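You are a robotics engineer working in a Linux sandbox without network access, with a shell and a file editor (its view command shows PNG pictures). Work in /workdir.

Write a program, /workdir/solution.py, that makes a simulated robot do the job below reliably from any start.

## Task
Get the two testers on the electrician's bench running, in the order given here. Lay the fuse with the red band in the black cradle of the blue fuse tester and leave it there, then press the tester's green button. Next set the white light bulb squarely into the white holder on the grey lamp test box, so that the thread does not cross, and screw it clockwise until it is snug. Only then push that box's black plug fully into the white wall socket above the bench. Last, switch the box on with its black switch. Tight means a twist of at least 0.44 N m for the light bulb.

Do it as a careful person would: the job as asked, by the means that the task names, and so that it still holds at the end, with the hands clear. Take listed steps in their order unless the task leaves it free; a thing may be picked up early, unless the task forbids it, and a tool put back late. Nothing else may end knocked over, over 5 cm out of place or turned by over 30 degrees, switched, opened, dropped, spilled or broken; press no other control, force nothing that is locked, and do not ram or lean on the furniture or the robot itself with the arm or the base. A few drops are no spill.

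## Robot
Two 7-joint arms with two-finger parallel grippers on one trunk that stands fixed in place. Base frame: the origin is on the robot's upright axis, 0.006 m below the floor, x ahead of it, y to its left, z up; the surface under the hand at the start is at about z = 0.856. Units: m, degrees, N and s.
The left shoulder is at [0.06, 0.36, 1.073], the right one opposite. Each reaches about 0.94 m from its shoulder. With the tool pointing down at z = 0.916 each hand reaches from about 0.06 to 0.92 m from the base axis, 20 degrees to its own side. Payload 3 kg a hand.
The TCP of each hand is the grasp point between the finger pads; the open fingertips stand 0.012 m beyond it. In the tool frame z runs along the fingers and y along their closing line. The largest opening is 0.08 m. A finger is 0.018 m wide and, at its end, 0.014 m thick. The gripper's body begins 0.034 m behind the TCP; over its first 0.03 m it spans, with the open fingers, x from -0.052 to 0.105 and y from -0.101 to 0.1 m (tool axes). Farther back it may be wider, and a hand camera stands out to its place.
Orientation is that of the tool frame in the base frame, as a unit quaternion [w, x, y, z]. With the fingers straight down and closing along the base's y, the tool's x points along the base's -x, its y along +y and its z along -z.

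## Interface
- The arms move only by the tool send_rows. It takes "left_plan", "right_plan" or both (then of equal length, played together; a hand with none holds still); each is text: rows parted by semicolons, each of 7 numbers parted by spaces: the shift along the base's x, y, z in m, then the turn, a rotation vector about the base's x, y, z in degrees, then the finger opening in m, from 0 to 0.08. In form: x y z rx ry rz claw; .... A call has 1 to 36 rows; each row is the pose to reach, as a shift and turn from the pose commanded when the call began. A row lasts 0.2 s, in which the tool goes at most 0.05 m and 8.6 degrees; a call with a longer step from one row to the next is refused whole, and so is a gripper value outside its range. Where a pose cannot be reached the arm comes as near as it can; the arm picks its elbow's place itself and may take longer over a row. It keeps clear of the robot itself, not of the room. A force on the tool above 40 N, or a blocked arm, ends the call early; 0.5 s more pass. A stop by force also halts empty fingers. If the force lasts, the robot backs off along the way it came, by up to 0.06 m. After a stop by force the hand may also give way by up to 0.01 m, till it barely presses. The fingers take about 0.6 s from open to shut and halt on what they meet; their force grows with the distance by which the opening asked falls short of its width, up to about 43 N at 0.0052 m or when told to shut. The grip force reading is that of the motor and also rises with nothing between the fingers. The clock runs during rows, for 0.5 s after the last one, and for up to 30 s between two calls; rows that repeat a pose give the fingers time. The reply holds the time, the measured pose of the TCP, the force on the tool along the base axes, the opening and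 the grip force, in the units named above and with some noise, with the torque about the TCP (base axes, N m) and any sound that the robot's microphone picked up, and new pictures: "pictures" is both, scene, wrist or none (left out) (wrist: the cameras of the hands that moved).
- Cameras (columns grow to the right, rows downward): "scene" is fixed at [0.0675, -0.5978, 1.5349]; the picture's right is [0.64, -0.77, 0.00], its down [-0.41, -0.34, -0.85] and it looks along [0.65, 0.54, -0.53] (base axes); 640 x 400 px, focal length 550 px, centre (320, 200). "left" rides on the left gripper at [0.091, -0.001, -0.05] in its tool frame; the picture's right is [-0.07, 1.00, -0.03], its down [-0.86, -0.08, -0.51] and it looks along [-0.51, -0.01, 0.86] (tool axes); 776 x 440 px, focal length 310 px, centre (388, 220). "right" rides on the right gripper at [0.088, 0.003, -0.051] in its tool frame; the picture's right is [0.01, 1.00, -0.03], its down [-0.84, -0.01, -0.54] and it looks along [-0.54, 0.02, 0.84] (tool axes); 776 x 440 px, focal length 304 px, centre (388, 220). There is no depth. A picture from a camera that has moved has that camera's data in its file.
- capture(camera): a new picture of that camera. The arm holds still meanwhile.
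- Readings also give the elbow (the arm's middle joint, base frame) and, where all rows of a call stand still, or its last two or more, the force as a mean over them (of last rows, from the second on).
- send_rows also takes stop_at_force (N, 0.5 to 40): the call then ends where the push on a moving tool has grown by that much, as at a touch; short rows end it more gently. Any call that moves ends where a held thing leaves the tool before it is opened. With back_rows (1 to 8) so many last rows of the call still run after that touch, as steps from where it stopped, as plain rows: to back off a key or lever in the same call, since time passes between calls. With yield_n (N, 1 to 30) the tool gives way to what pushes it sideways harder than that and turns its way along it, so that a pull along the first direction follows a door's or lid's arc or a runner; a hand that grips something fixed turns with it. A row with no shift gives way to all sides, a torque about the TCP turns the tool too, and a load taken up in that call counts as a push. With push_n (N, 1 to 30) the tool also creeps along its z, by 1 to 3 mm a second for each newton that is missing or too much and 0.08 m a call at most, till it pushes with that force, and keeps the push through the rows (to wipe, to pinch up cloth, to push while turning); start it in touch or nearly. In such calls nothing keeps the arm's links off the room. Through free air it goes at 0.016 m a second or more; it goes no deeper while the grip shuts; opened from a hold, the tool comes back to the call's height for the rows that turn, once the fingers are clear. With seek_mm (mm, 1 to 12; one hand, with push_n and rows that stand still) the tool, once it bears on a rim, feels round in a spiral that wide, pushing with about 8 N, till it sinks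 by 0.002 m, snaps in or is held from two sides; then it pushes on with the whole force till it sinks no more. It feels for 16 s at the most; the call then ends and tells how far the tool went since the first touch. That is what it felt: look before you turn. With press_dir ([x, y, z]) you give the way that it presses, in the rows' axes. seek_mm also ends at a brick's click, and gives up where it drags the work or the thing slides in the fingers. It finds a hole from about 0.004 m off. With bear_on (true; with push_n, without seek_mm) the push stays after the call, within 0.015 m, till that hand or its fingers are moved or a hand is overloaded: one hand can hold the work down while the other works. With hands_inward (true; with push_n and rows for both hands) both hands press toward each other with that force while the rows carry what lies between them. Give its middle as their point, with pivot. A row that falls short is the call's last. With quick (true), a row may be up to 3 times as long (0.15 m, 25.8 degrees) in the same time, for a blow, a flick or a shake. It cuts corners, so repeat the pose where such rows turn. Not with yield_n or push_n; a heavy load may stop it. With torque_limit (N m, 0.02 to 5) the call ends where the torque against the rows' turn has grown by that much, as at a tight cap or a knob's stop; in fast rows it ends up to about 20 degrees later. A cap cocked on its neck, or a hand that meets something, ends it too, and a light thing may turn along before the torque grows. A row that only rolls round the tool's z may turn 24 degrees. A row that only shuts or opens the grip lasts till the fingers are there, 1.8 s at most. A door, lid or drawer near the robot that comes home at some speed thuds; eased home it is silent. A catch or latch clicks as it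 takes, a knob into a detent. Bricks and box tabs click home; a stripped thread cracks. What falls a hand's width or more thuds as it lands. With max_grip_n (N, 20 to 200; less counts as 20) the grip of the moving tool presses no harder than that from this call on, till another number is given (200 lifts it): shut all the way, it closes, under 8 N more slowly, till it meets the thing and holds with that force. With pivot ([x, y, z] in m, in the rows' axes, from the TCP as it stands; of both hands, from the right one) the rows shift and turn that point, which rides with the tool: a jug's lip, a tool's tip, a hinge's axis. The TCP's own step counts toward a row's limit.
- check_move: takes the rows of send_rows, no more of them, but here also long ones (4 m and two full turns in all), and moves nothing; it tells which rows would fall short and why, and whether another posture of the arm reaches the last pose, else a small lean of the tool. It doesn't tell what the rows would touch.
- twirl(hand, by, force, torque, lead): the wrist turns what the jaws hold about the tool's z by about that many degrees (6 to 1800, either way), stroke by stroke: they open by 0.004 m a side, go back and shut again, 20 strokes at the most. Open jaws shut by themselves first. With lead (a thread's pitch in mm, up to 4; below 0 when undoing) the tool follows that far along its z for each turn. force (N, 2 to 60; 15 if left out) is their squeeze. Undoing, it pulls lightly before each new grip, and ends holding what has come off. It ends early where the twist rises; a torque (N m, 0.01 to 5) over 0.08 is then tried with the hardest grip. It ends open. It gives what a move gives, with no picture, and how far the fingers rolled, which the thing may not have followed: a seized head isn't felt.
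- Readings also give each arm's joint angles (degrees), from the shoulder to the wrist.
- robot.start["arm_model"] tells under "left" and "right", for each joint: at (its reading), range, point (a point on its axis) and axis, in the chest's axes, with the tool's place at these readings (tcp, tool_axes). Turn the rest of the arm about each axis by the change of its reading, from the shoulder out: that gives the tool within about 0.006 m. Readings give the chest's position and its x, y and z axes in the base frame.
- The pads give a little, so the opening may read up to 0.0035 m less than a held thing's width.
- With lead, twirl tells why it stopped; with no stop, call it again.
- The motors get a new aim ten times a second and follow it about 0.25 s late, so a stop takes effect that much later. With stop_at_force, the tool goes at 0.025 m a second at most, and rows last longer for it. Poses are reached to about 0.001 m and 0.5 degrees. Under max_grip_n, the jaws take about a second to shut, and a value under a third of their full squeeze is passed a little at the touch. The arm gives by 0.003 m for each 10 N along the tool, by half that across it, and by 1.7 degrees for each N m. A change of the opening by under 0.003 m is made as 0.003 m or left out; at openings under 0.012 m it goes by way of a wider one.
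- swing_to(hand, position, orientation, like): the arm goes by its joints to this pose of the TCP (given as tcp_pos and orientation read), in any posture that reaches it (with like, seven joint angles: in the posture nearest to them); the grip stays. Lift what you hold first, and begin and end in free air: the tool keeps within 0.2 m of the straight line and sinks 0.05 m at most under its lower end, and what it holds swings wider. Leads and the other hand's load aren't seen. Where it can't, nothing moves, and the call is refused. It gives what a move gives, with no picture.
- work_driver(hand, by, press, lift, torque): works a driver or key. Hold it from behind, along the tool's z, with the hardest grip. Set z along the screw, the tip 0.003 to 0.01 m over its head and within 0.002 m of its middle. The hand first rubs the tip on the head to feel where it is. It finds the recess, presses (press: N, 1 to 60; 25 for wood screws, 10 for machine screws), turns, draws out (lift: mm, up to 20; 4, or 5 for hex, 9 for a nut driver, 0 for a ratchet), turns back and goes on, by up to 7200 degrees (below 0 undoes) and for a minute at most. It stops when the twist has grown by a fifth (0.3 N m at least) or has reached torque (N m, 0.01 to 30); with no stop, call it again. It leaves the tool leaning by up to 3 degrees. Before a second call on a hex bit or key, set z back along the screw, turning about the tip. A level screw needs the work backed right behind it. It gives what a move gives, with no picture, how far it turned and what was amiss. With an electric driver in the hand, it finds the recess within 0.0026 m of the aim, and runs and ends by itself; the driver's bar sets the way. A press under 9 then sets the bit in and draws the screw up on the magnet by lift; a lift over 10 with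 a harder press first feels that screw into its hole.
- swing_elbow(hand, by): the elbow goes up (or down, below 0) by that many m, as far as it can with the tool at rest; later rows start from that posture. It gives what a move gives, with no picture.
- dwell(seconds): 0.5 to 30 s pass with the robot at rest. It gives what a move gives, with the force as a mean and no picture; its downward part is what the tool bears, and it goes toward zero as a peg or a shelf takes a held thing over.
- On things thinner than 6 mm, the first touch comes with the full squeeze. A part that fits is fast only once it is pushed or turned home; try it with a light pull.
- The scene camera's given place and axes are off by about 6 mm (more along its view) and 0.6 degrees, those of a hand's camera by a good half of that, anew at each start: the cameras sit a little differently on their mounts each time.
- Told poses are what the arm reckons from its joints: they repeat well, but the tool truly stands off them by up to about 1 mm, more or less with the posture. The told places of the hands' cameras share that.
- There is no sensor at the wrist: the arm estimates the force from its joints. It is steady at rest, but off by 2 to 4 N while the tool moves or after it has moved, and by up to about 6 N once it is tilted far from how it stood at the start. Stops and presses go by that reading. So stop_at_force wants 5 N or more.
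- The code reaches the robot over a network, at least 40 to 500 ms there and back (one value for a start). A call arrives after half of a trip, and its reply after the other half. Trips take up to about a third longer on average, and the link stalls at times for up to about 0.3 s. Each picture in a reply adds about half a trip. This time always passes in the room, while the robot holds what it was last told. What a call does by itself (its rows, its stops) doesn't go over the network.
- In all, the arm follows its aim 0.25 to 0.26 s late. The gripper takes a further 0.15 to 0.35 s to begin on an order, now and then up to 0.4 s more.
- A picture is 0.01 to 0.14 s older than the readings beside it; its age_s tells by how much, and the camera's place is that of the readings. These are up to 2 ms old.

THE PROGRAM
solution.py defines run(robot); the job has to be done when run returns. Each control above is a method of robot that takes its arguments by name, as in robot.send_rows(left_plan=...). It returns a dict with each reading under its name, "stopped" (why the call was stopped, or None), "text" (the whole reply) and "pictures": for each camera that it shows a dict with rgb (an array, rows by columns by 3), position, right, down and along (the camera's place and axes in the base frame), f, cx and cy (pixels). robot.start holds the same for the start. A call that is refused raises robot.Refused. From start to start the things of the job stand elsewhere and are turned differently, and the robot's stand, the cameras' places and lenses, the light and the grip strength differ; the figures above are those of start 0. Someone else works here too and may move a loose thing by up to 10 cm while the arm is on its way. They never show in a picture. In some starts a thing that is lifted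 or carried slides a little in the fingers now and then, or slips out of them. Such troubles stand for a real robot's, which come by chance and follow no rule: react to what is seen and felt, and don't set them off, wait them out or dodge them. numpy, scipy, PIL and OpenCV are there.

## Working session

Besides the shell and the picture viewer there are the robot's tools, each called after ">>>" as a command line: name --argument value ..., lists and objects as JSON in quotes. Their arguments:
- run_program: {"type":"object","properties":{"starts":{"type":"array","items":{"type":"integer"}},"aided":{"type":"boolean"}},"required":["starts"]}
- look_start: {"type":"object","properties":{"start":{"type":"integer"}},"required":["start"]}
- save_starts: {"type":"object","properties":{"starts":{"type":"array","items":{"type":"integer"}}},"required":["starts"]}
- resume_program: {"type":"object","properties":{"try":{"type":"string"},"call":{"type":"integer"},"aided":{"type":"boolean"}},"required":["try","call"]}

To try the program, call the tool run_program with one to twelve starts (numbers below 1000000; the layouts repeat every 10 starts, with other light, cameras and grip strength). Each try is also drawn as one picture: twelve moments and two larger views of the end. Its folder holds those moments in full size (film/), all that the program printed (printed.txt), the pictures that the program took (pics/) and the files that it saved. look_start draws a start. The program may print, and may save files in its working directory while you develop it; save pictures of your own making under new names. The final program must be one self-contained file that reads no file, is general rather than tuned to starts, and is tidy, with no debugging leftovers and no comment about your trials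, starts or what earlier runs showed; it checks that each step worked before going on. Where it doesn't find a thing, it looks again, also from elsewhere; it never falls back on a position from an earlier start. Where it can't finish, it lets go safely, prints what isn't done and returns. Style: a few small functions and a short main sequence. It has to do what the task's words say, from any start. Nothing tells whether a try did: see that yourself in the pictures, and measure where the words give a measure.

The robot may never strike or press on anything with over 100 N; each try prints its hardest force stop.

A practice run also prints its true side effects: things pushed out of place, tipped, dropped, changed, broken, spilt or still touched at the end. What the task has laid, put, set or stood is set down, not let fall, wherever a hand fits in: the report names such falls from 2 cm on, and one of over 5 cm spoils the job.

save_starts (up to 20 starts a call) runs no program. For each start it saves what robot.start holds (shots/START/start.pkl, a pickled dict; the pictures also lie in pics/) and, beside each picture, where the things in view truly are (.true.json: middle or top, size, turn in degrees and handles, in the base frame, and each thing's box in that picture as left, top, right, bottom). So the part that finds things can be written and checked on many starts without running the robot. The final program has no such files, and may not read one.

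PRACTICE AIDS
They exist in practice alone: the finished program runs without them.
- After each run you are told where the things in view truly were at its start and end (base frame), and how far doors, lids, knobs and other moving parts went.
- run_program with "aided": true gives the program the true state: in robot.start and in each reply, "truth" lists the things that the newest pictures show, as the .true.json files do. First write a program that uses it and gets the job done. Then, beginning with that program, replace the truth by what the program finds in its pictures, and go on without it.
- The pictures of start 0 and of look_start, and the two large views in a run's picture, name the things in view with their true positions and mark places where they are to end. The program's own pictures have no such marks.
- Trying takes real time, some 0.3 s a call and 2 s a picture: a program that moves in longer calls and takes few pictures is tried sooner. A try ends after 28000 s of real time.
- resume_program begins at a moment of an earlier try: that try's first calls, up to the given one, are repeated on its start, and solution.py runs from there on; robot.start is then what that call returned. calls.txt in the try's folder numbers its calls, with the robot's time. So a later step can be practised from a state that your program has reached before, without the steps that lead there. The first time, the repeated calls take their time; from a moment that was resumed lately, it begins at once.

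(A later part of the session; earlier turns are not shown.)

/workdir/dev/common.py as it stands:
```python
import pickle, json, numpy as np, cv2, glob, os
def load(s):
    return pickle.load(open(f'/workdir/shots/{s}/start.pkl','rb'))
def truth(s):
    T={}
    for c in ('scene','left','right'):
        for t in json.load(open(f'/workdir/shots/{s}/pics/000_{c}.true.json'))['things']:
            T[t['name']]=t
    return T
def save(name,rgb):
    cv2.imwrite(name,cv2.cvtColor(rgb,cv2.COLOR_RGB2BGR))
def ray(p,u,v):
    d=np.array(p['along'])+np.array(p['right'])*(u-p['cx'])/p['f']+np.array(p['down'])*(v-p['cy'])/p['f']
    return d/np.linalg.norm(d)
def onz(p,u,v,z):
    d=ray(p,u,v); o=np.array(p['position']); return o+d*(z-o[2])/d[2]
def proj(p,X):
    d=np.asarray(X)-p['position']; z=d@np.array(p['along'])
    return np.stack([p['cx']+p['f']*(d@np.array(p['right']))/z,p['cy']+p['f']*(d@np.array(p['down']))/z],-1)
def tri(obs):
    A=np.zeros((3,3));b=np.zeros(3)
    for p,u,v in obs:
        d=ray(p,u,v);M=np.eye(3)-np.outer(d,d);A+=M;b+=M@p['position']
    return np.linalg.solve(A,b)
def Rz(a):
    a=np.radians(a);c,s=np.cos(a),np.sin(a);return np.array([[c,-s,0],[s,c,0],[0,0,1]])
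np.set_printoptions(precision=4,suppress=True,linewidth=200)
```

```bash
cd /workdir && cat dev/src/d_bench.py dev/src/e_steps.py
```

```text
# ---------------------------------------------------------------- the bench

# Blocks to keep clear of, from the bench top below the socket: x into the wall, y to the left.
FURNITURE = {
    "bench": ((-0.58, -0.35, -0.5), (0.05, 0.97, 0)),
    "back wall": ((0.04, -1, -1), (1, 2, 2)),
    "side wall": ((-2, -1.5, -1), (1, -0.5, 2)),
    "drawer cabinet": ((-0.185, 0.14, 0.35), (0.1, 0.76, 0.64)),
    "parts bin": ((-0.58, -0.26, 0), (-0.31, -0.07, 0.08)),
    "stock at the front": ((-0.58, 0.02, 0), (-0.32, 0.415, 0.037)),
    "stock at the back": ((-0.165, 0.455, 0), (0.05, 0.97, 0.04)),
}
TRUNK = ((-0.3, -0.25, 0), (0.12, 0.25, 1.2))


class Bench:
    """What is known of the workplace, and the two arms that work at it."""

    def __init__(self, robot):
        self.left, self.right = Arm(robot, "left"), Arm(robot, "right")
        self.mishaps = Failed, robot.Refused
        self.ground = None
        self.frames = {}

    def blocks(self, arm, *without):
        """All that the arm has to keep clear of, the given things left out."""
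        other = self.left if arm is self.right else self.right
        limbs = other.body([other.joints])
        blocks = [(UPRIGHT, *TRUNK), (UPRIGHT, limbs[:, :3].min(0) - 0.07, limbs[:, :3].max(0) + 0.07)]
        blocks += [(self.ground, *corners) for corners in FURNITURE.values()]
        return blocks + [(frame, *MM * np.array(corners)) for thing, frame in self.frames.items()
                         if thing not in without for corners in thing.bulk]

    def look_at(self, arm, target, distance, pitch, count, *without):
        """Pictures of a place from different sides."""
        blocks, views = self.blocks(arm), []
        tools = {(side, rise, far): pose(target) @ lean(side, pitch + rise) @ stand_off(distance + far)
                 for side, rise, far in product(range(-75, 91, 15), range(-15, 46, 15), (0, 0.05, 0.1))}
        eyes = {key: apply(tool, CAMERA) - target for key, tool in tools.items()}
        others = self.blocks(arm, *without)
        hidden = {key: clearance(balls(target + np.outer(np.linspace(0.25, 1, 16), eye)), others) < 0.02
                  for key, eye in eyes.items()}
        for _ in range(count):
            options = []
            for (side, rise, far), tool in tools.items():
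                apart = min([55] + [angle(eyes[side, rise, far], place(view.camera) - target) for view in views])
                cost = abs(side + 20) / 90 + abs(rise) / 40 + 12 * far - apart / 20 + 4 * hidden[side, rise, far]
                options.append(Option(cost, [tool]))
            arm.begin(options, blocks, wanted=0.04)
            views.append(arm.look())
        return views

    def survey(self, arm, thing):
        """Look over the whole bench for a thing, beginning on the arm's own side."""
        for y in (0.55, 0.3, 0.75) if arm is self.left else (0.15, 0.45, -0.1):
            views = self.look_at(arm, apply(self.ground, (-0.4 if y > 0.5 else -0.22, y, 0.1)), 0.33, 0, 2)
            match = thing.fit(views, thing.guesses(views, self.ground, (-0.55, -0.3), (-0.02, 0.92)))
            if match:
                return match.frame
        raise Failed(f"the {thing.name} is nowhere to be seen")

    def locate(self, arm, thing, pitch=0, count=2):
        """Find a thing and measure from close by where it is."""
        for _ in range(3):
            if thing not in self.frames:
                self.frames[thing] = self.survey(arm, thing)
            views = self.look_at(arm, place(self.frames[thing]), 0.2, pitch, count, thing)
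            known = self.frames.pop(thing)
            near = apply(inverse(self.ground), place(known))[:2]
            match = thing.fit(views, [known, *thing.guesses(views, self.ground, near - 0.057, near + 0.057)])
            if match:
                self.frames[thing] = match.frame
                if length(place(match.frame - known)) < 0.04:
                    return match.frame
        raise Failed(f"the {thing.name} can't be made out")

    def confirm(self, thing, view):
        """Correct a thing's place by one more picture; tell whether that shows it there."""
        match = thing.shape.fit(self.frames[thing], [view], np.minimum(thing.slack, (2, 2, 1, 0.5, 0.5, 1)), 14)
        if match:
            self.frames[thing] = match.frame
        return bool(match)

    def park(self, arm):
        arm.begin([Option(0, [rest_pose(arm)])], self.blocks(arm))


def rest_pose(arm):
    return shift(0.34, 0.42 if arm.side == "left" else -0.42, 1.25) @ lean(0, 15)


def stand_off(distance):
    """The tool's shift from a place that its camera sees from this distance, clear of the fingers."""
    return shift(*distance * np.array([0.42, 0, -0.91]) - CAMERA)


# ---------------------------------------------------------------- carrying

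def raised(frame, by):
    return shift(z=by) @ frame


def held_frame(arm, thing, grip):
    """See how a thing sits between the fingers, given the tool's last known pose in the thing's frame."""
    views, sliding = [arm.look()], lattice((-0.005, 0, -0.005), (0.005, 0, 0.005), 0.005)
    match = best_of(thing.shape.fit(arm.tool @ pose(slide) @ inverse(grip), views, (4, 0.5, 4, 0, 5, 0), 20,
                                    grip[:3, :3]) for slide in sliding)
    if arm.width < 0.012:
        raise Failed(f"the {thing.name} is not in the hand")
    return match.frame if match else arm.tool @ inverse(grip)


def pick(bench, arm, thing, grips, ways):
    """Take a thing with one of the grips that also suits one of the ways on; return that grip."""
    frame = bench.frames[thing]
    options = [Option(grip.cost + way.cost, [frame @ at for at in grip.poses] + [at @ grip.poses[-1] for at in way.poses],
                      grip.opening) for grip, way in product(grips, ways(frame))]
    option = arm.begin(options, bench.blocks(arm, thing), bench.blocks(arm))
    grip = inverse(frame) @ option.poses[1]
    if not bench.confirm(thing, arm.look()):
        raise Failed(f"the {thing.name} is no longer where it was")
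    if arm.feel(bench.frames[thing] @ grip, 9) and length(place(bench.frames[thing] @ grip - arm.tool)) > 0.005:
        raise Failed(f"something is in the way of the {thing.name}")
    arm.load = thing, grip
    arm.grip(0)
    arm.move(raised(arm.tool, 0.02), step=0.01)


def carry(bench, arm, ways, rest):
    """Bring the held thing along the best of its ways, all but so many last poses; return these."""
    thing, grip = arm.load
    frame = held_frame(arm, thing, grip)
    grip = inverse(frame) @ arm.tool
    arm.load = thing, grip
    options = [Option(way.cost, [at @ grip for at in way.poses], arm.width + 0.01) for way in ways(frame)]
    poses = arm.choose(options, bench.blocks(arm, thing), from_here=True)[0].poses
    arm.move(*poses[:-rest], step=0.015, angle=5)
    return [tool @ inverse(grip) for tool in poses[-rest:]]


def align(bench, arm, target, before):
    """Look at the held thing and its target, and bring it to a pose in the target's frame; return the grip."""
    thing, grip = arm.load
    grip = inverse(held_frame(arm, thing, grip)) @ arm.tool
    arm.load = thing, grip
    bench.confirm(target, arm.look())
    arm.move(bench.frames[target] @ before @ grip, step=0.005, angle=3)
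    return grip


def let_go(bench, arm):
    thing, grip = arm.load
    bench.frames[thing], arm.load = arm.tool @ inverse(grip), None
    arm.grip(min(0.08, arm.width + 0.016))
    withdraw(bench, arm, thing)


def withdraw(bench, arm, *without):
    """Draw the fingers back from what they were at."""
    options = [Option(abs(up) * 10 - back * 20, [raised(arm.tool @ shift(z=-back), up)], arm.width)
               for back, up in product((0.07, 0.05, 0.03), (0, 0.02, -0.02))]
    arm.move(*arm.choose(options, bench.blocks(arm, *without), from_here=True, wanted=0.01)[0].poses, step=0.015)


def ways_down(bench, arm, thing, frame):
    """Ways to stand a thing on a free place of the bench."""
    blocks, ways = [block for block in bench.blocks(arm, thing) if block[1:] != FURNITURE["bench"]], []
    height = thing.rests[0][0]
    for spot in apply(bench.ground, lattice((-0.27, -0.2, height), (-0.12, 0.8, height), 0.03)):
        gap = clearance(balls([spot - (0, 0, height - 0.01)]), blocks)
        for more in (0, -45, 45) if gap > 0.04 else ():
            end = pose(spot) @ turn(z=heading(frame[:, 1 if thing is BULB else 0]) - 90 * (thing is BULB) + more)
            cost = 10 * length(spot - place(frame)) + abs(more) / 45 + 0.1 / gap
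            ways.append(Option(cost, [raised(frame, 0.03), raised(end, max(0.03, frame[2, 3] - spot[2])), raised(end, 0.01)]))
    return sorted(ways, key=lambda way: way.cost)[:12]


def put_down(bench, arm):
    end, = carry(bench, arm, lambda frame: ways_down(bench, arm, arm.load[0], frame), 1)
    arm.feel(raised(end @ arm.load[1], -0.015), 6)
    let_go(bench, arm)


def recover(bench):
    """After a mishap, set down what a hand holds and draw the hands back."""
    for arm in (bench.left, bench.right):
        if arm.load and arm.width > 0.012:
            put_down(bench, arm)
        arm.load = None
        if clearance(balls([place(arm.tool)]), bench.blocks(arm)) < 0.03:
            arm.grip(min(0.08, arm.width + 0.016))
            withdraw(bench, arm, FUSE, BULB, PLUG)


# ---------------------------------------------------------------- the steps

def find_the_bench(bench):
    """Draw both hands back, check their cameras and find the wall socket, from which the room is laid out."""
    for arm in (bench.left, bench.right):
        arm.move(rest_pose(arm) @ turn(z=arm.random.uniform(-10, 10)))
        arm.calibrate()
    arm, views = bench.right, []
    for y, side in ((0.12, -10), (-0.12, 0)):
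        arm.move(shift(y=y) @ rest_pose(arm) @ turn(z=arm.random.uniform(-10, 10) - side))
        views.append(arm.look())
    match = SOCKET.fit(views, SOCKET.guesses(views, shift(z=0.856), (0.6, -1), (1.2, 0.2)))
    if not match:
        raise Failed("the wall socket is nowhere to be seen")
    bench.frames[SOCKET], bench.ground = match.frame, raised(match.frame, -0.17)
    views = bench.look_at(arm, apply(bench.ground, (-0.22, 0.25, 0.1)), 0.35, 0, 2)
    for thing in (BOX, BULB, PLUG):
        match = thing.fit(views, thing.guesses(views, bench.ground, (-0.55, -0.3), (-0.02, 0.92)))
        if match:
            bench.frames[thing] = match.frame
    bench.park(arm)


def grips_from(frame, headings, pitches, opening, back=0.05):
    """Ways to close the fingers round a frame's origin."""
    return [Option(abs(pitch) / 40, [frame @ lean(side, pitch) @ shift(z=-back), frame @ lean(side, pitch)], opening)
            for side, pitch in product(headings, pitches)]


def dearer(options, by):
    return [option._replace(cost=option.cost + by) for option in options]


def lay_the_fuse(bench):
    arm = bench.left

    def ways(fuse):
        cradle = bench.frames[TESTER] @ CRADLE
        return [Option(10 * height, [raised(fuse, cradle[2, 3] + height - fuse[2, 3]),
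                                     *(raised(cradle @ turn(z=end), up) for up in (height, 0.025, 0.009))])
                for end, height in product((0, 180), (0.03, 0.09))]

    def in_cradle():
        offset = place(inverse(bench.frames[TESTER] @ CRADLE) @ bench.locate(arm, FUSE))
        return np.all(np.abs(offset) < (0.007, 0.011, 0.006))

    bench.locate(arm, TESTER)
    if in_cradle():
        return
    pitches = range(-30, 31, 15)
    pick(bench, arm, FUSE, grips_from(shift(z=0.007), (0, 180), pitches, 0.036)
         + dearer(grips_from(shift(z=0.007), (90, 270), pitches, 0.064), 1), ways)
    before, goal = (inverse(bench.frames[TESTER]) @ at for at in carry(bench, arm, ways, 2))
    grip = align(bench, arm, TESTER, before)
    if arm.feel(raised(bench.frames[TESTER] @ goal @ grip, -0.012), 6):
        arm.move(raised(arm.tool, 0.001))
    let_go(bench, arm)
    if not in_cradle():
        raise Failed("the fuse does not lie in the cradle")


def press_the_button(bench):
    arm, button = bench.left, bench.frames[TESTER]
    arm.begin(grips_from(raised(button, 0.016), range(-60, 61, 30), [0], 0, 0.03), bench.blocks(arm))
    above = arm.tool
    arm.look()
    arm.feel(raised(above, -0.05), 6)
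    arm.feel(raised(above, -0.05), 25)
    arm.look()
    arm.move(raised(above, 0.03))
    arm.look()
    bench.look_at(arm, place(button), 0.2, 0, 1)
    bench.park(arm)


def fit_the_bulb(bench):
    arm = bench.right

    def ways(bulb):
        seat = pose(place(bench.frames[BOX] @ HOLDER))
        ends = [seat @ turn(z=heading(bulb[:, 1]) - 90 + more) for more in (0, -30, 30, -60, 60)]
        return [Option(length(difference(bulb, end)[1]) / 90 + 60 / stroke,
                       [raised(bulb, seat[2, 3] + 0.035 - bulb[2, 3]), raised(end, 0.035), raised(end, 0.028), end,
                        end @ turn(z=-stroke)]) for end, stroke in product(ends, (100, 60, 35))]

    bench.locate(arm, BOX)
    bench.locate(arm, BULB, 15)
    pick(bench, arm, BULB, grips_from(UPRIGHT, range(-60, 91, 30), range(0, 71, 10), 0.08, 0.07)
         + dearer(grips_from(UPRIGHT, range(120, 271, 30), range(-80, -39, 10), 0.08, 0.07), 1), ways)
    before, seat, end = (inverse(bench.frames[BOX]) @ at for at in carry(bench, arm, ways, 3))
    for aside in [(0, 0, 0), *lathe([(0.002, 0)], 6)]:
        grip = align(bench, arm, BOX, pose(aside) @ before)
        goal = bench.frames[BOX] @ pose(aside) @ seat @ grip
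        arm.feel(raised(goal, -0.006), 6)
        if arm.tool[2, 3] < goal[2, 3] + 0.005:
            break
        arm.move(raised(goal, 0.028), step=0.005)
    else:
        raise Failed("the bulb does not enter the holder")
    stroke, start, turned = length(difference(seat, end)[1]), arm.tool, 0
    axis = pose(place(start @ inverse(grip)))
    while turned < 600:
        path = [axis @ shift(z=-0.001 - part * 1e-5) @ turn(z=-part) @ inverse(axis) @ start
                for part in np.arange(3, stroke + 1, 3)]
        whole = arm.play(path, torque_limit=0.65)
        done = length(difference(start, arm.tool)[1])
        turned += done
        if not whole:
            break
        arm.grip(0.074)
        arm.move(start)
        arm.grip(0)
    let_go(bench, arm)
    bench.locate(arm, BOX, 20)


def plug_in(bench):
    arm = bench.right

    def ways(plug):
        home = bench.frames[SOCKET] @ PLUGGED
        level = home @ shift(z=0.06) @ turn(x=-90)
        return [Option(0, [raised(plug, bench.ground[2, 3] + height - plug[2, 3]), *stop, home @ shift(z=0.04), home @ shift(z=0.028), home @ shift(z=0.005)])
                for height, stop in product((0.08, 0.13), ([], [raised(level, -0.03)]))]

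    bench.locate(arm, SOCKET, 35)
    bench.locate(arm, PLUG, 10, 3)
    pitches = range(-50, 51, 10)
    pick(bench, arm, PLUG, grips_from(shift(z=0.004), (90, 270), pitches, 0.056)
         + dearer(grips_from(shift(z=0.004), (40, 140, 220, 320), pitches, 0.068), 3), ways)
    before, goal = (inverse(bench.frames[SOCKET]) @ at for at in carry(bench, arm, ways, 2))
    grip = align(bench, arm, SOCKET, before)
    arm.feel(bench.frames[SOCKET] @ PLUGGED @ shift(z=-0.015) @ grip, 36)
    arm.look()
    let_go(bench, arm)
    bench.locate(arm, PLUG, 35)


def switch_on(bench):
    arm = bench.right
    pivot = bench.locate(arm, BOX, 20) @ SWITCH
    options = []
    for pitch, roll, twist in product(range(10, 61, 10), (0, 180), (0, -15, 15, -30, 30)):
        pinch = turn(x=25) @ shift(y=-0.025) @ turn(y=twist) @ turn(x=-25) @ lean(90, pitch, roll)
        options.append(Option(abs(pitch - 40) / 40 + abs(twist) / 10,
                              [pivot @ pinch @ shift(z=-0.05), *(pivot @ turn(x=-up) @ pinch for up in range(0, 41, 10))], 0.03))
    option = arm.begin(options, bench.blocks(arm))
    arm.look()
    arm.feel(option.poses[1], 8)
    arm.grip(0)
    arm.move(*option.poses[2:], angle=4)
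    arm.grip(0.03)
    withdraw(bench, arm)
    bench.look_at(arm, apply(pivot, (0, -0.02, 0)), 0.2, 15, 2)
    bench.park(arm)


def persist(step, bench, attempts=5):
    """Try a step till it works; return what went wrong last if it never does."""
    for _ in range(attempts):
        try:
            return step(bench)
        except bench.mishaps as error:
            trouble = error
        with suppress(*bench.mishaps):
            recover(bench)
    return trouble


def run(robot):
    bench = Bench(robot)
    steps = [find_the_bench, lay_the_fuse, press_the_button, fit_the_bulb, plug_in, switch_on]
    for number, step in enumerate(steps):
        trouble = persist(step, bench)
        if trouble:
            print(f"Not done, as {trouble}:", ", ".join(left.__name__.replace("_", " ") for left in steps[number:]))
            return
```

```bash
cd /workdir && cat dev/mk dev/lg dev/dbg.py dev/dbg2.py; ls runs/017_start5 runs/017_start5/film
```

```text
#!/bin/bash
# usage: dev/mk [extra files]  -> solution.py (with debug hooks);  dev/mk final -> clean
cd /workdir; if [ "$1" = final ]; then cat dev/src/a_* dev/src/b_* dev/src/bb_* dev/src/[c-e]_* > solution.py; else cat dev/src/a_* dev/src/b_* dev/src/bb_* dev/src/[c-e]_* "$@" dev/dbg.py dev/dbg2.py > solution.py; fi; python3 -B -c "import solution"
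#!/bin/bash
# usage: dev/lg RUNPREFIX [grep pattern]
for d in /workdir/runs/$1*; do echo "=== ${d##*/}"; grep -E "${2:-^[^.]}" $d/log.txt | sed 's/ q \[[^]]*\]//; s/send_rows //; s/  */ /g' | cut -c1-${W:-190}; done

# ---- debug hooks (development only)
import pickle, builtins, time
np.set_printoptions(precision=4,suppress=True,linewidth=200)
LOG=[]; TRUTH={}
def log(*a):
    with open('log.txt','a') as f: builtins.print(*a,file=f)
class Spy:
    def __init__(s,robot):
        s.r=robot; s.start=robot.start; s.Refused=robot.Refused; s.n=0; s.last=robot.start; s.tag=''
        s.truth(robot.start)
        if 'arm_model' not in s.start: s.start['arm_model']=pickle.load(open('/workdir/shots/0/start.pkl','rb'))['arm_model']
        for c,p in robot.start.get('pictures',{}).items(): s.keep(c,p)
    def truth(s,r):
        for t in r.get('truth') or []: TRUTH[t['name']]=t
    def keep(s,c,p):
        e=dict(p); e.update(side=c,tag=f'{s.n} {s.tag}',truth=dict(TRUTH),reply={k:v for k,v in s.last.items() if k not in('pictures','truth','text')}); LOG.append(e)
    def __getattr__(s,name):
        def call(**kw):
            s.n+=1
            try: r=getattr(s.r,name)(**kw)
            except s.Refused as e: log(s.n,name,'REFUSED',e,kw if name!='send_rows' else ''); raise
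            s.truth(r)
            if 't' in r: s.last=r
            for c,p in r.get('pictures',{}).items(): s.keep(c,p); log(f'.{s.n} picture {len(LOG)-1}')
            if 't' in r:
                side=kw.get('hand') or ('left' if 'left_plan' in kw else 'right')
                q=np.array(r[side+'_joint angles'])
                lim={k:v for k,v in kw.items() if k not in('left_plan','right_plan','hand','position','orientation','like')}
                log(('!' if r['stopped'] or r.get('heard') else '.')+str(s.n),name,side[0],'t',r['t'],r[side+'_tcp_pos'],'F',r[side+'_contact_force'],'M',r[side+'_moment'],'w',r[side+'_gripper_width'],'q',q.round().astype(int).tolist(),
                    'dq %.1f'%np.abs(q-kw['like']).max() if 'like' in kw else '',lim or '',r.get('heard',''),(r['stopped'] or '')[:130])
            return r
        return call
_run=run
def run(robot):
    global SPY
    SPY=Spy(robot); t=time.process_time()
    try: _run(SPY)
    finally:
        pickle.dump(LOG,open('log.pkl','wb')); log('cpu',round(time.process_time()-t),'pictures',len(LOG))

# ---- more debug hooks: errors against the truth
def _true(name):
    T=TRUTH
    try:
        if name=='red fuse': t=T['red fuse']; return np.array(t['centre']),t
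        if name=='fuse tester': t=T['fuse cradle']; return apply(pose(t['top'])@turn(z=t['yaw']+90),(.085,-.046,.008)),t
        if name=='bulb': t=T['light bulb']; return np.array(t['centre']),t
        if name=='lamp test box': t=T['lamp test box']; return apply(pose(t['centre'])@turn(z=t['yaw']),(-.04,0,.0475)),t
        if name=='plug': t=T['lamp test box plug']; return np.array(t['centre']),t
        if name=='wall socket': t=T['lamp test box socket']; return apply(pose(t['centre'])@turn(z=t['yaw']+90),(-.011,0,0)),t
    except KeyError: pass
    return None,None
def _err(thing,F):
    p,t=_true(thing.name); c=apply(F,{'bulb':(0,0,-.0265),'plug':(0,0,-.0095)}.get(thing.name,(0,0,0)))
    s='yaw %.0f tilt %.1f'%(heading(F[:,0]),angle(F[:3,2],(0,0,1)))
    return f'{c.round(3)} {s}' if p is None else f'err {((c-p)*1000).round(1)} {s} (true {t["yaw"]:.0f} {t.get("tilt")})'
FITS=[]; _last=[None]
def _wrap(owner,name,after=None,before=None):
    f=owner[name] if isinstance(owner,dict) else getattr(owner,name)
    def g(*a,**k):
        if before: before(*a,**k)
        r=f(*a,**k)
        if after: after(r,*a,**k)
        return r
    g.__name__=f.__name__; g.__doc__=f.__doc__
    if isinstance(owner,dict): owner[name]=g
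    else: setattr(owner,name,g)
_G=globals()
def _m(): m=_last[0]; return 'sup %.2f ev %.0f'%(m.support,m.evidence)
def _note(kind,thing,F,n=1):
    FITS.append((kind,thing.name,F,[(len(LOG)-n+i,_cams[len(LOG)-n+i]) for i in range(n)])); log(f'#{len(FITS)-1} [{SPY.n}]',kind,thing.name,_m(),_err(thing,F))
_cams={}
def _tool(T): return 'head %.0f lean %.0f xz %.1f'%(heading(T[:,2]) if T[2,2]>-.999 else heading(-T[:,0]),angle(T[:3,2],(0,0,-1)),T[2,0])
_wrap(Arm,'picture',lambda v,a:_cams.__setitem__(len(LOG)-1,v.camera))
_wrap(Shape,'fit',lambda r,*a,**k:_last.__setitem__(0,r))
_wrap(_G,'best_of',lambda r,*a:_last.__setitem__(0,r))
_wrap(Arm,'calibrate',lambda r,a:log('# calib',a.side,_m(),(place(a.mount_error)*1000).round(1)))
_wrap(Thing,'fit',lambda r,t,v,g:_note('fit',t,r.frame,len(v)))
_wrap(Bench,'confirm',lambda r,b,t,v:_note('confirm',t,_last[0].frame))
def _held(r,arm,t,grip):
    _note('held',t,_last[0].frame); mv,sp=difference(inverse(grip),inverse(arm.tool)@_last[0].frame); log('#    slide',(mv*1000).round(1),sp.round(1),'w',arm.width)
_wrap(_G,'held_frame',_held)
def _chosen(r,arm,options,blocks,*a,**k):
    o=r[0]
    if len(o.poses)>1: log('# chose of',len(options),'cost %.1f'%o.cost,_tool(o.poses[1]),'->',_tool(o.poses[-1]),'gap %.0f'%(1000*hand_clearance(line([o.poses[0],*o.poses]),o.opening,blocks)),'open %.3f'%o.opening)
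_wrap(Arm,'choose',_chosen)
for _n in ('find_the_bench','lay_the_fuse','press_the_button','fit_the_bulb','set_the_bulb','screw_the_bulb','plug_in','switch_on','recover'):
    if _n in _G: _wrap(_G,_n,before=lambda *a,_n=_n,**k:(log('##',_n,'call',SPY.n,'cpu %.0f'%time.process_time()),setattr(SPY,'tag',_n)))
_wrap(Failed,'__init__',before=lambda s,*a:log('#! FAILED',*a))
_run2=run
def run(robot):
    try: _run2(robot)
    finally: pickle.dump(FITS,open('fits.pkl','wb'))
runs/017_start5:
calls.txt
film
film.png
fits.pkl
log.pkl
log.txt
pics
printed.txt
solution.py

runs/017_start5/film:
00_0s.png
01_29s.png
02_47s.png
03_78s.png
04_98s.png
05_128s.png
06_153s.png
07_197s.png
08_236s.png
09_295s.png
10_345s.png
11_424s.png
```

View /workdir/runs/017_start5/film.png

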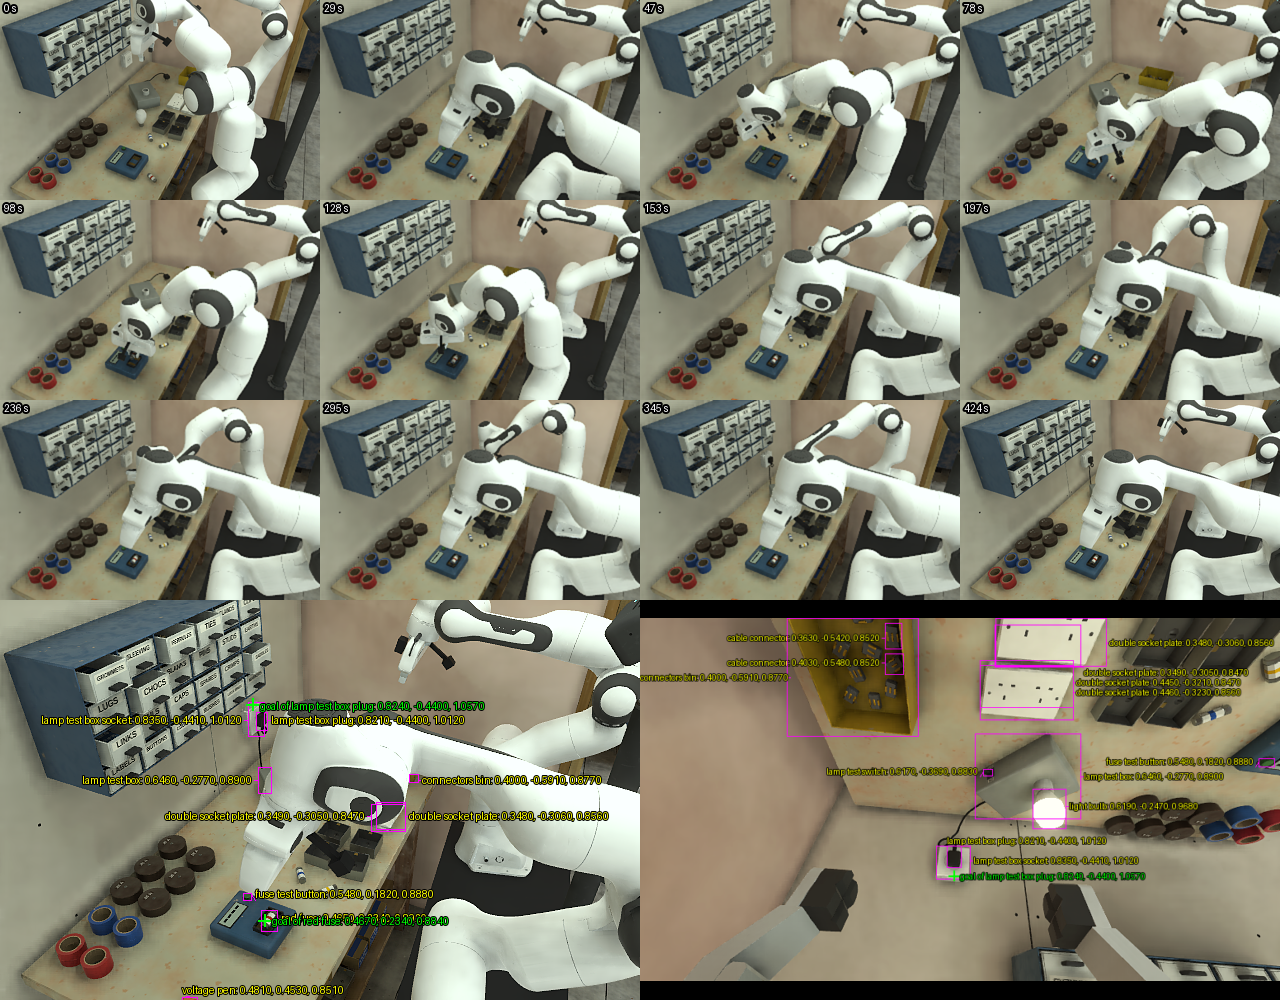

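```bash
cd /workdir && dev/lg 017; grep -n picture runs/017_start5/log.txt | awk '{print $1,$3}' | tr '\n' ' '
```

```text
=== 017_start5
## find_the_bench call 0 cpu 1
# calib left sup 0.69 ev 36 [-0.6 -2.8 -1.4]
# calib right sup 0.68 ev 34 [-3.6 3.1 5.4]
#0 [8] fit wall socket sup 0.90 ev 184 err [ 1.8 0.6 -0.3] yaw -5 tilt 0.0 (true -94 90)
#1 [15] fit lamp test box sup 0.89 ev 305 err [-0.3 0.6 0.1] yaw -48 tilt 0.0 (true -48 0)
#2 [15] fit bulb sup 0.74 ev 127 err [0.7 0.8 0.7] yaw -5 tilt 1.6 (true -5 0)
#3 [15] fit plug sup 0.80 ev 54 err [ 1.2 -0.2 -1. ] yaw 48 tilt 1.1 (true 48 1)
## lay_the_fuse call 16 cpu 10
#4 [22] fit fuse tester sup 0.73 ev 270 err [ 1.3 0.6 -1.3] yaw -5 tilt 0.0 (true -95 None)
#5 [30] fit fuse tester sup 0.53 ev 112 err [ 1.8 0.6 -0.9] yaw -4 tilt 0.0 (true -95 None)
#6 [38] fit red fuse sup 0.73 ev 67 err [ 0.7 0.6 -0.5] yaw 153 tilt 0.6 (true 153 0)
#7 [45] fit red fuse sup 0.73 ev 118 err [-0.7 0.7 1. ] yaw 153 tilt 0.1 (true 153 0)
# chose of 80 cost 0.3 head -27 lean 0 xz -0.0 -> head -94 lean 0 xz -0.0 gap 16 open 0.036
#8 [48] confirm red fuse sup 0.73 ev 55 err [-1. 0.8 0.9] yaw 153 tilt 0.1 (true 153 0)
#9 [52] held red fuse sup 0.51 ev 13 err [-2.3 0.7 0.9] yaw 153 tilt 1.9 (true 153 0)
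# slide [ 1. -0.3 0.1] [ 0. -1.7 -0. ] w 0.0155
# chose of 4 cost 0.3 head -94 lean 2 xz 0.0 -> head -94 lean 2 xz 0.0 gap 15 open 0.026
#10 [54] held red fuse sup 0.45 ev 10 err [-0.1 4.6 2.2] yaw 87 tilt 1.8 (true 87 2)
# slide [ 1.8 -0.6 -0.9] [-0. 1.8 -0. ] w 0.0155
#11 [55] confirm fuse tester sup 0.49 ev 52 err [-0.3 2.4 0.3] yaw -5 tilt 0.0 (true -95 None)
!57 l t 102.1 [0.4658, 0.236, 0.9048] F [0.9, -1.2, 0.5] M [0.3, 0.2, 0.09] w 0.0155 {'stop_at_force': 6} stopped in row 13 (left hand): the force on the tool changed by as much as was asked
#12 [67] fit red fuse sup 0.69 ev 104 err [ 0.3 -0.9 -0.2] yaw 89 tilt 1.0 (true 89 0)
## press_the_button call 67 cpu 27
# chose of 5 cost 0.0 head -65 lean 0 xz -0.0 -> head -65 lean 0 xz -0.0 gap 16 open 0.000
!72 l t 127.6 [0.5469, 0.184, 0.9019] F [-0.7, 0.4, 3.2] M [0.08, -0.04, 0.03] w 0.0 {'stop_at_force': 6} click stopped in row 23 (left hand): the force on the tool changed by as much as was
!73 l t 129.8 [0.5471, 0.1838, 0.9017] F [-1.4, 0.0, 3.2] M [0.07, 0.01, -0.01] w 0.0 {'stop_at_force': 25} stopped in row 7 (left hand): the force on the tool changed by as much as was aske
## fit_the_bulb call 81 cpu 27
#13 [89] fit lamp test box sup 0.86 ev 250 err [-0.6 0.2 0.5] yaw -48 tilt 0.0 (true -48 0)
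#14 [100] fit bulb sup 0.71 ev 137 err [0.5 0.8 0.8] yaw -5 tilt 1.0 (true -5 0)
# chose of 1170 cost 1.8 head -3 lean 30 xz -0.5 -> head -65 lean 30 xz -0.5 gap 30 open 0.080
#15 [104] confirm bulb sup 0.65 ev 61 err [ 0.9 0.6 -0.2] yaw -5 tilt 0.6 (true -5 0)
#16 [108] held bulb sup 0.61 ev 32 err [-2.5 -0.4 3.3] yaw -5 tilt 2.1 (true -6 0)
# slide [ 2.2 -0.3 -4.6] [ 0. -2. 0.] w 0.0569
# chose of 15 cost 1.0 head -5 lean 28 xz -0.5 -> head -65 lean 28 xz -0.5 gap 23 open 0.067
#17 [110] held bulb sup 0.43 ev 13 err [-1.6 0. 2.1] yaw -4 tilt 0.9 (true -5 2)
# slide [-1.2 -0.1 1.8] [-0. 1. -0.] w 0.0569
#18 [111] confirm lamp test box sup 0.65 ev 78 err [ 0. -0.1 -0.4] yaw -48 tilt 0.0 (true -48 0)
!113 r t 196.8 [0.6267, -0.2468, 0.9981] F [0.4, -2.3, 1.2] M [0.04, 0.01, 0.24] w 0.0569 {'stop_at_force': 6} stopped in row 14 (right hand): the force on the tool changed by as much as was
!134 r t 255.0 [0.626, -0.2487, 0.9987] F [-0.8, -2.4, 1.4] M [0.07, 0.32, -0.33] w 0.0569 {'torque_limit': 0.65} stopped in row 6 (right hand): the torque grew by the amount asked; the comm
#19 [144] fit lamp test box sup 0.62 ev 148 err [-0.4 -0.2 0.4] yaw -48 tilt 0.0 (true -48 0)
## plug_in call 144 cpu 37
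#20 [150] fit wall socket sup 0.75 ev 135 err [-0.5 -0.2 1.2] yaw -5 tilt 0.0 (true -94 90)
#21 [163] fit plug sup 0.84 ev 165 err [-0.3 0.3 0.6] yaw 48 tilt 2.9 (true 48 3)
# chose of 264 cost 3.2 head 175 lean 12 xz 0.2 -> head 3 lean 96 xz 0.6 gap 4 open 0.068
#22 [168] confirm plug sup 0.84 ev 59 err [-0.4 0.2 0.1] yaw 49 tilt 2.9 (true 48 3)
#23 [172] held plug sup 0.74 ev 39 err [ 0.6 -0.5 0.2] yaw 48 tilt 2.4 (true 48 3)
# slide [-0.5 0.1 0.5] [-0. -0.3 0. ] w 0.0536
# chose of 4 cost 0.0 head 3 lean 97 xz 0.6 -> head 3 lean 97 xz 0.6 gap 4 open 0.064
#24 [174] held plug sup 0.76 ev 40 err [ 0.4 -0.9 -0.4] yaw -95 tilt 89.8 (true -93 91)
# slide [ 0.5 -0.3 -0.3] [ 0. -0.5 -0. ] w 0.0536
#25 [175] confirm wall socket sup 0.71 ev 64 err [-0.9 -0.3 0.5] yaw -3 tilt 0.0 (true -94 90)
!177 r t 333.2 [0.8077, -0.4395, 1.0127] F [-6.3, -4.7, 3.3] M [-0.32, 0.35, 0.14] w 0.0536 {'stop_at_force': 36} snap stopped in row 22 (right hand): the force on the tool changed by as muc
#26 [196] fit plug sup 0.89 ev 121 err [ 0.5 -0.1 0.5] yaw -93 tilt 89.4 (true -93 90)
## switch_on call 196 cpu 47
#27 [206] fit lamp test box sup 0.63 ev 157 err [-0.1 -0.1 0.3] yaw -48 tilt 0.0 (true -48 0)
# chose of 60 cost 0.0 head 42 lean 40 xz 0.6 -> head -138 lean 0 xz 0.0 gap 9 open 0.030
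!219 r t 404.9 [0.6098, -0.376, 0.8842] F [-0.1, -2.5, -1.0] M [0.07, 0.12, -0.05] w 0.0299 click 
cpu 49 pictures 54
3:.2 3 6:.4 4 9:.6 5 11:.8 6 15:.11 7 19:.15 8 26:.18 9 30:.22 10 35:.26 11 39:.30 12 44:.34 13 48:.38 14 53:.42 15 56:.45 16 61:.48 17 66:.52 18 71:.54 19 74:.55 20 84:.64 21 87:.67 22 94:.71 23 97:.74 24 99:.76 25 102:.79 26 108:.84 27 113:.89 28 121:.96 29 125:.100 30 131:.104 31 136:.108 32 141:.110 33 144:.111 34 173:.139 35 178:.144 36 183:.147 37 186:.150 38 190:.153 39 194:.157 40 200:.163 41 207:.168 42 212:.172 43 217:.174 44 220:.175 45 224:.178 46 239:.193 47 242:.196 48 249:.201 49 254:.206 50 265:.215 51 276:.226 52 279:.229 53 283:cpu pictures 
```

```bash
cd /workdir && cat dev/mont.py dev/fits.py; python3 dev/mont.py 017 22 23 24 25 51 52 53 50
```

```text
import sys; sys.path.insert(0,'/workdir/dev')
from common import *
def lastrun(s=None):
    return sorted(glob.glob('/workdir/runs/*_start%s'%('*' if s is None else s)),key=lambda p:int(os.path.basename(p).split('_')[0]))[-1]
def grid(ims,cols):
    h=max(i.shape[0] for i in ims); w=max(i.shape[1] for i in ims)
    out=np.zeros((h*((len(ims)+cols-1)//cols),w*cols,3),np.uint8)
    for k,i in enumerate(ims): out[k//cols*h:k//cols*h+i.shape[0],k%cols*w:k%cols*w+i.shape[1]]=i
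    return out
if __name__=='__main__':
    run=glob.glob('/workdir/runs/%s*'%sys.argv[1])[0]
    L=pickle.load(open(run+'/log.pkl','rb'))
    idx=[int(a) for a in sys.argv[2:]] or range(len(L))
    ims=[]
    for i in idx:
        im=L[i]['rgb']; im=(im[::-1,::-1] if L[i]['side']!='scene' else im).copy()
        cv2.putText(im,f"{i} {L[i]['tag']}",(5,im.shape[0]-8),0,0.6,(255,255,0),1); ims.append(im)
    save('/tmp/m.png',grid(ims,2))
import sys; sys.path.insert(0,'/workdir/dev')
from vis import *
d=sorted(glob.glob('/workdir/runs/%s*'%sys.argv[1]))[0]; L=logof(d); F=pickle.load(open(d+'/fits.pkl','rb'))
TH={t.name:t for t in globals().values() if isinstance(t,Thing)}; ims=[]
for i in map(int,sys.argv[2:]):
    kind,n,fr,V=F[i]
    for k,c in V:
        v=View(L[k],c); v.rgb=L[k]['rgb']; ims.append(overlay(v,TH[n].shape,fr,380,1.6,0.7,f'#{i} p{k} {kind} {n}'))
save('/tmp/m.png',grid(ims,min(4,len(ims))))
```

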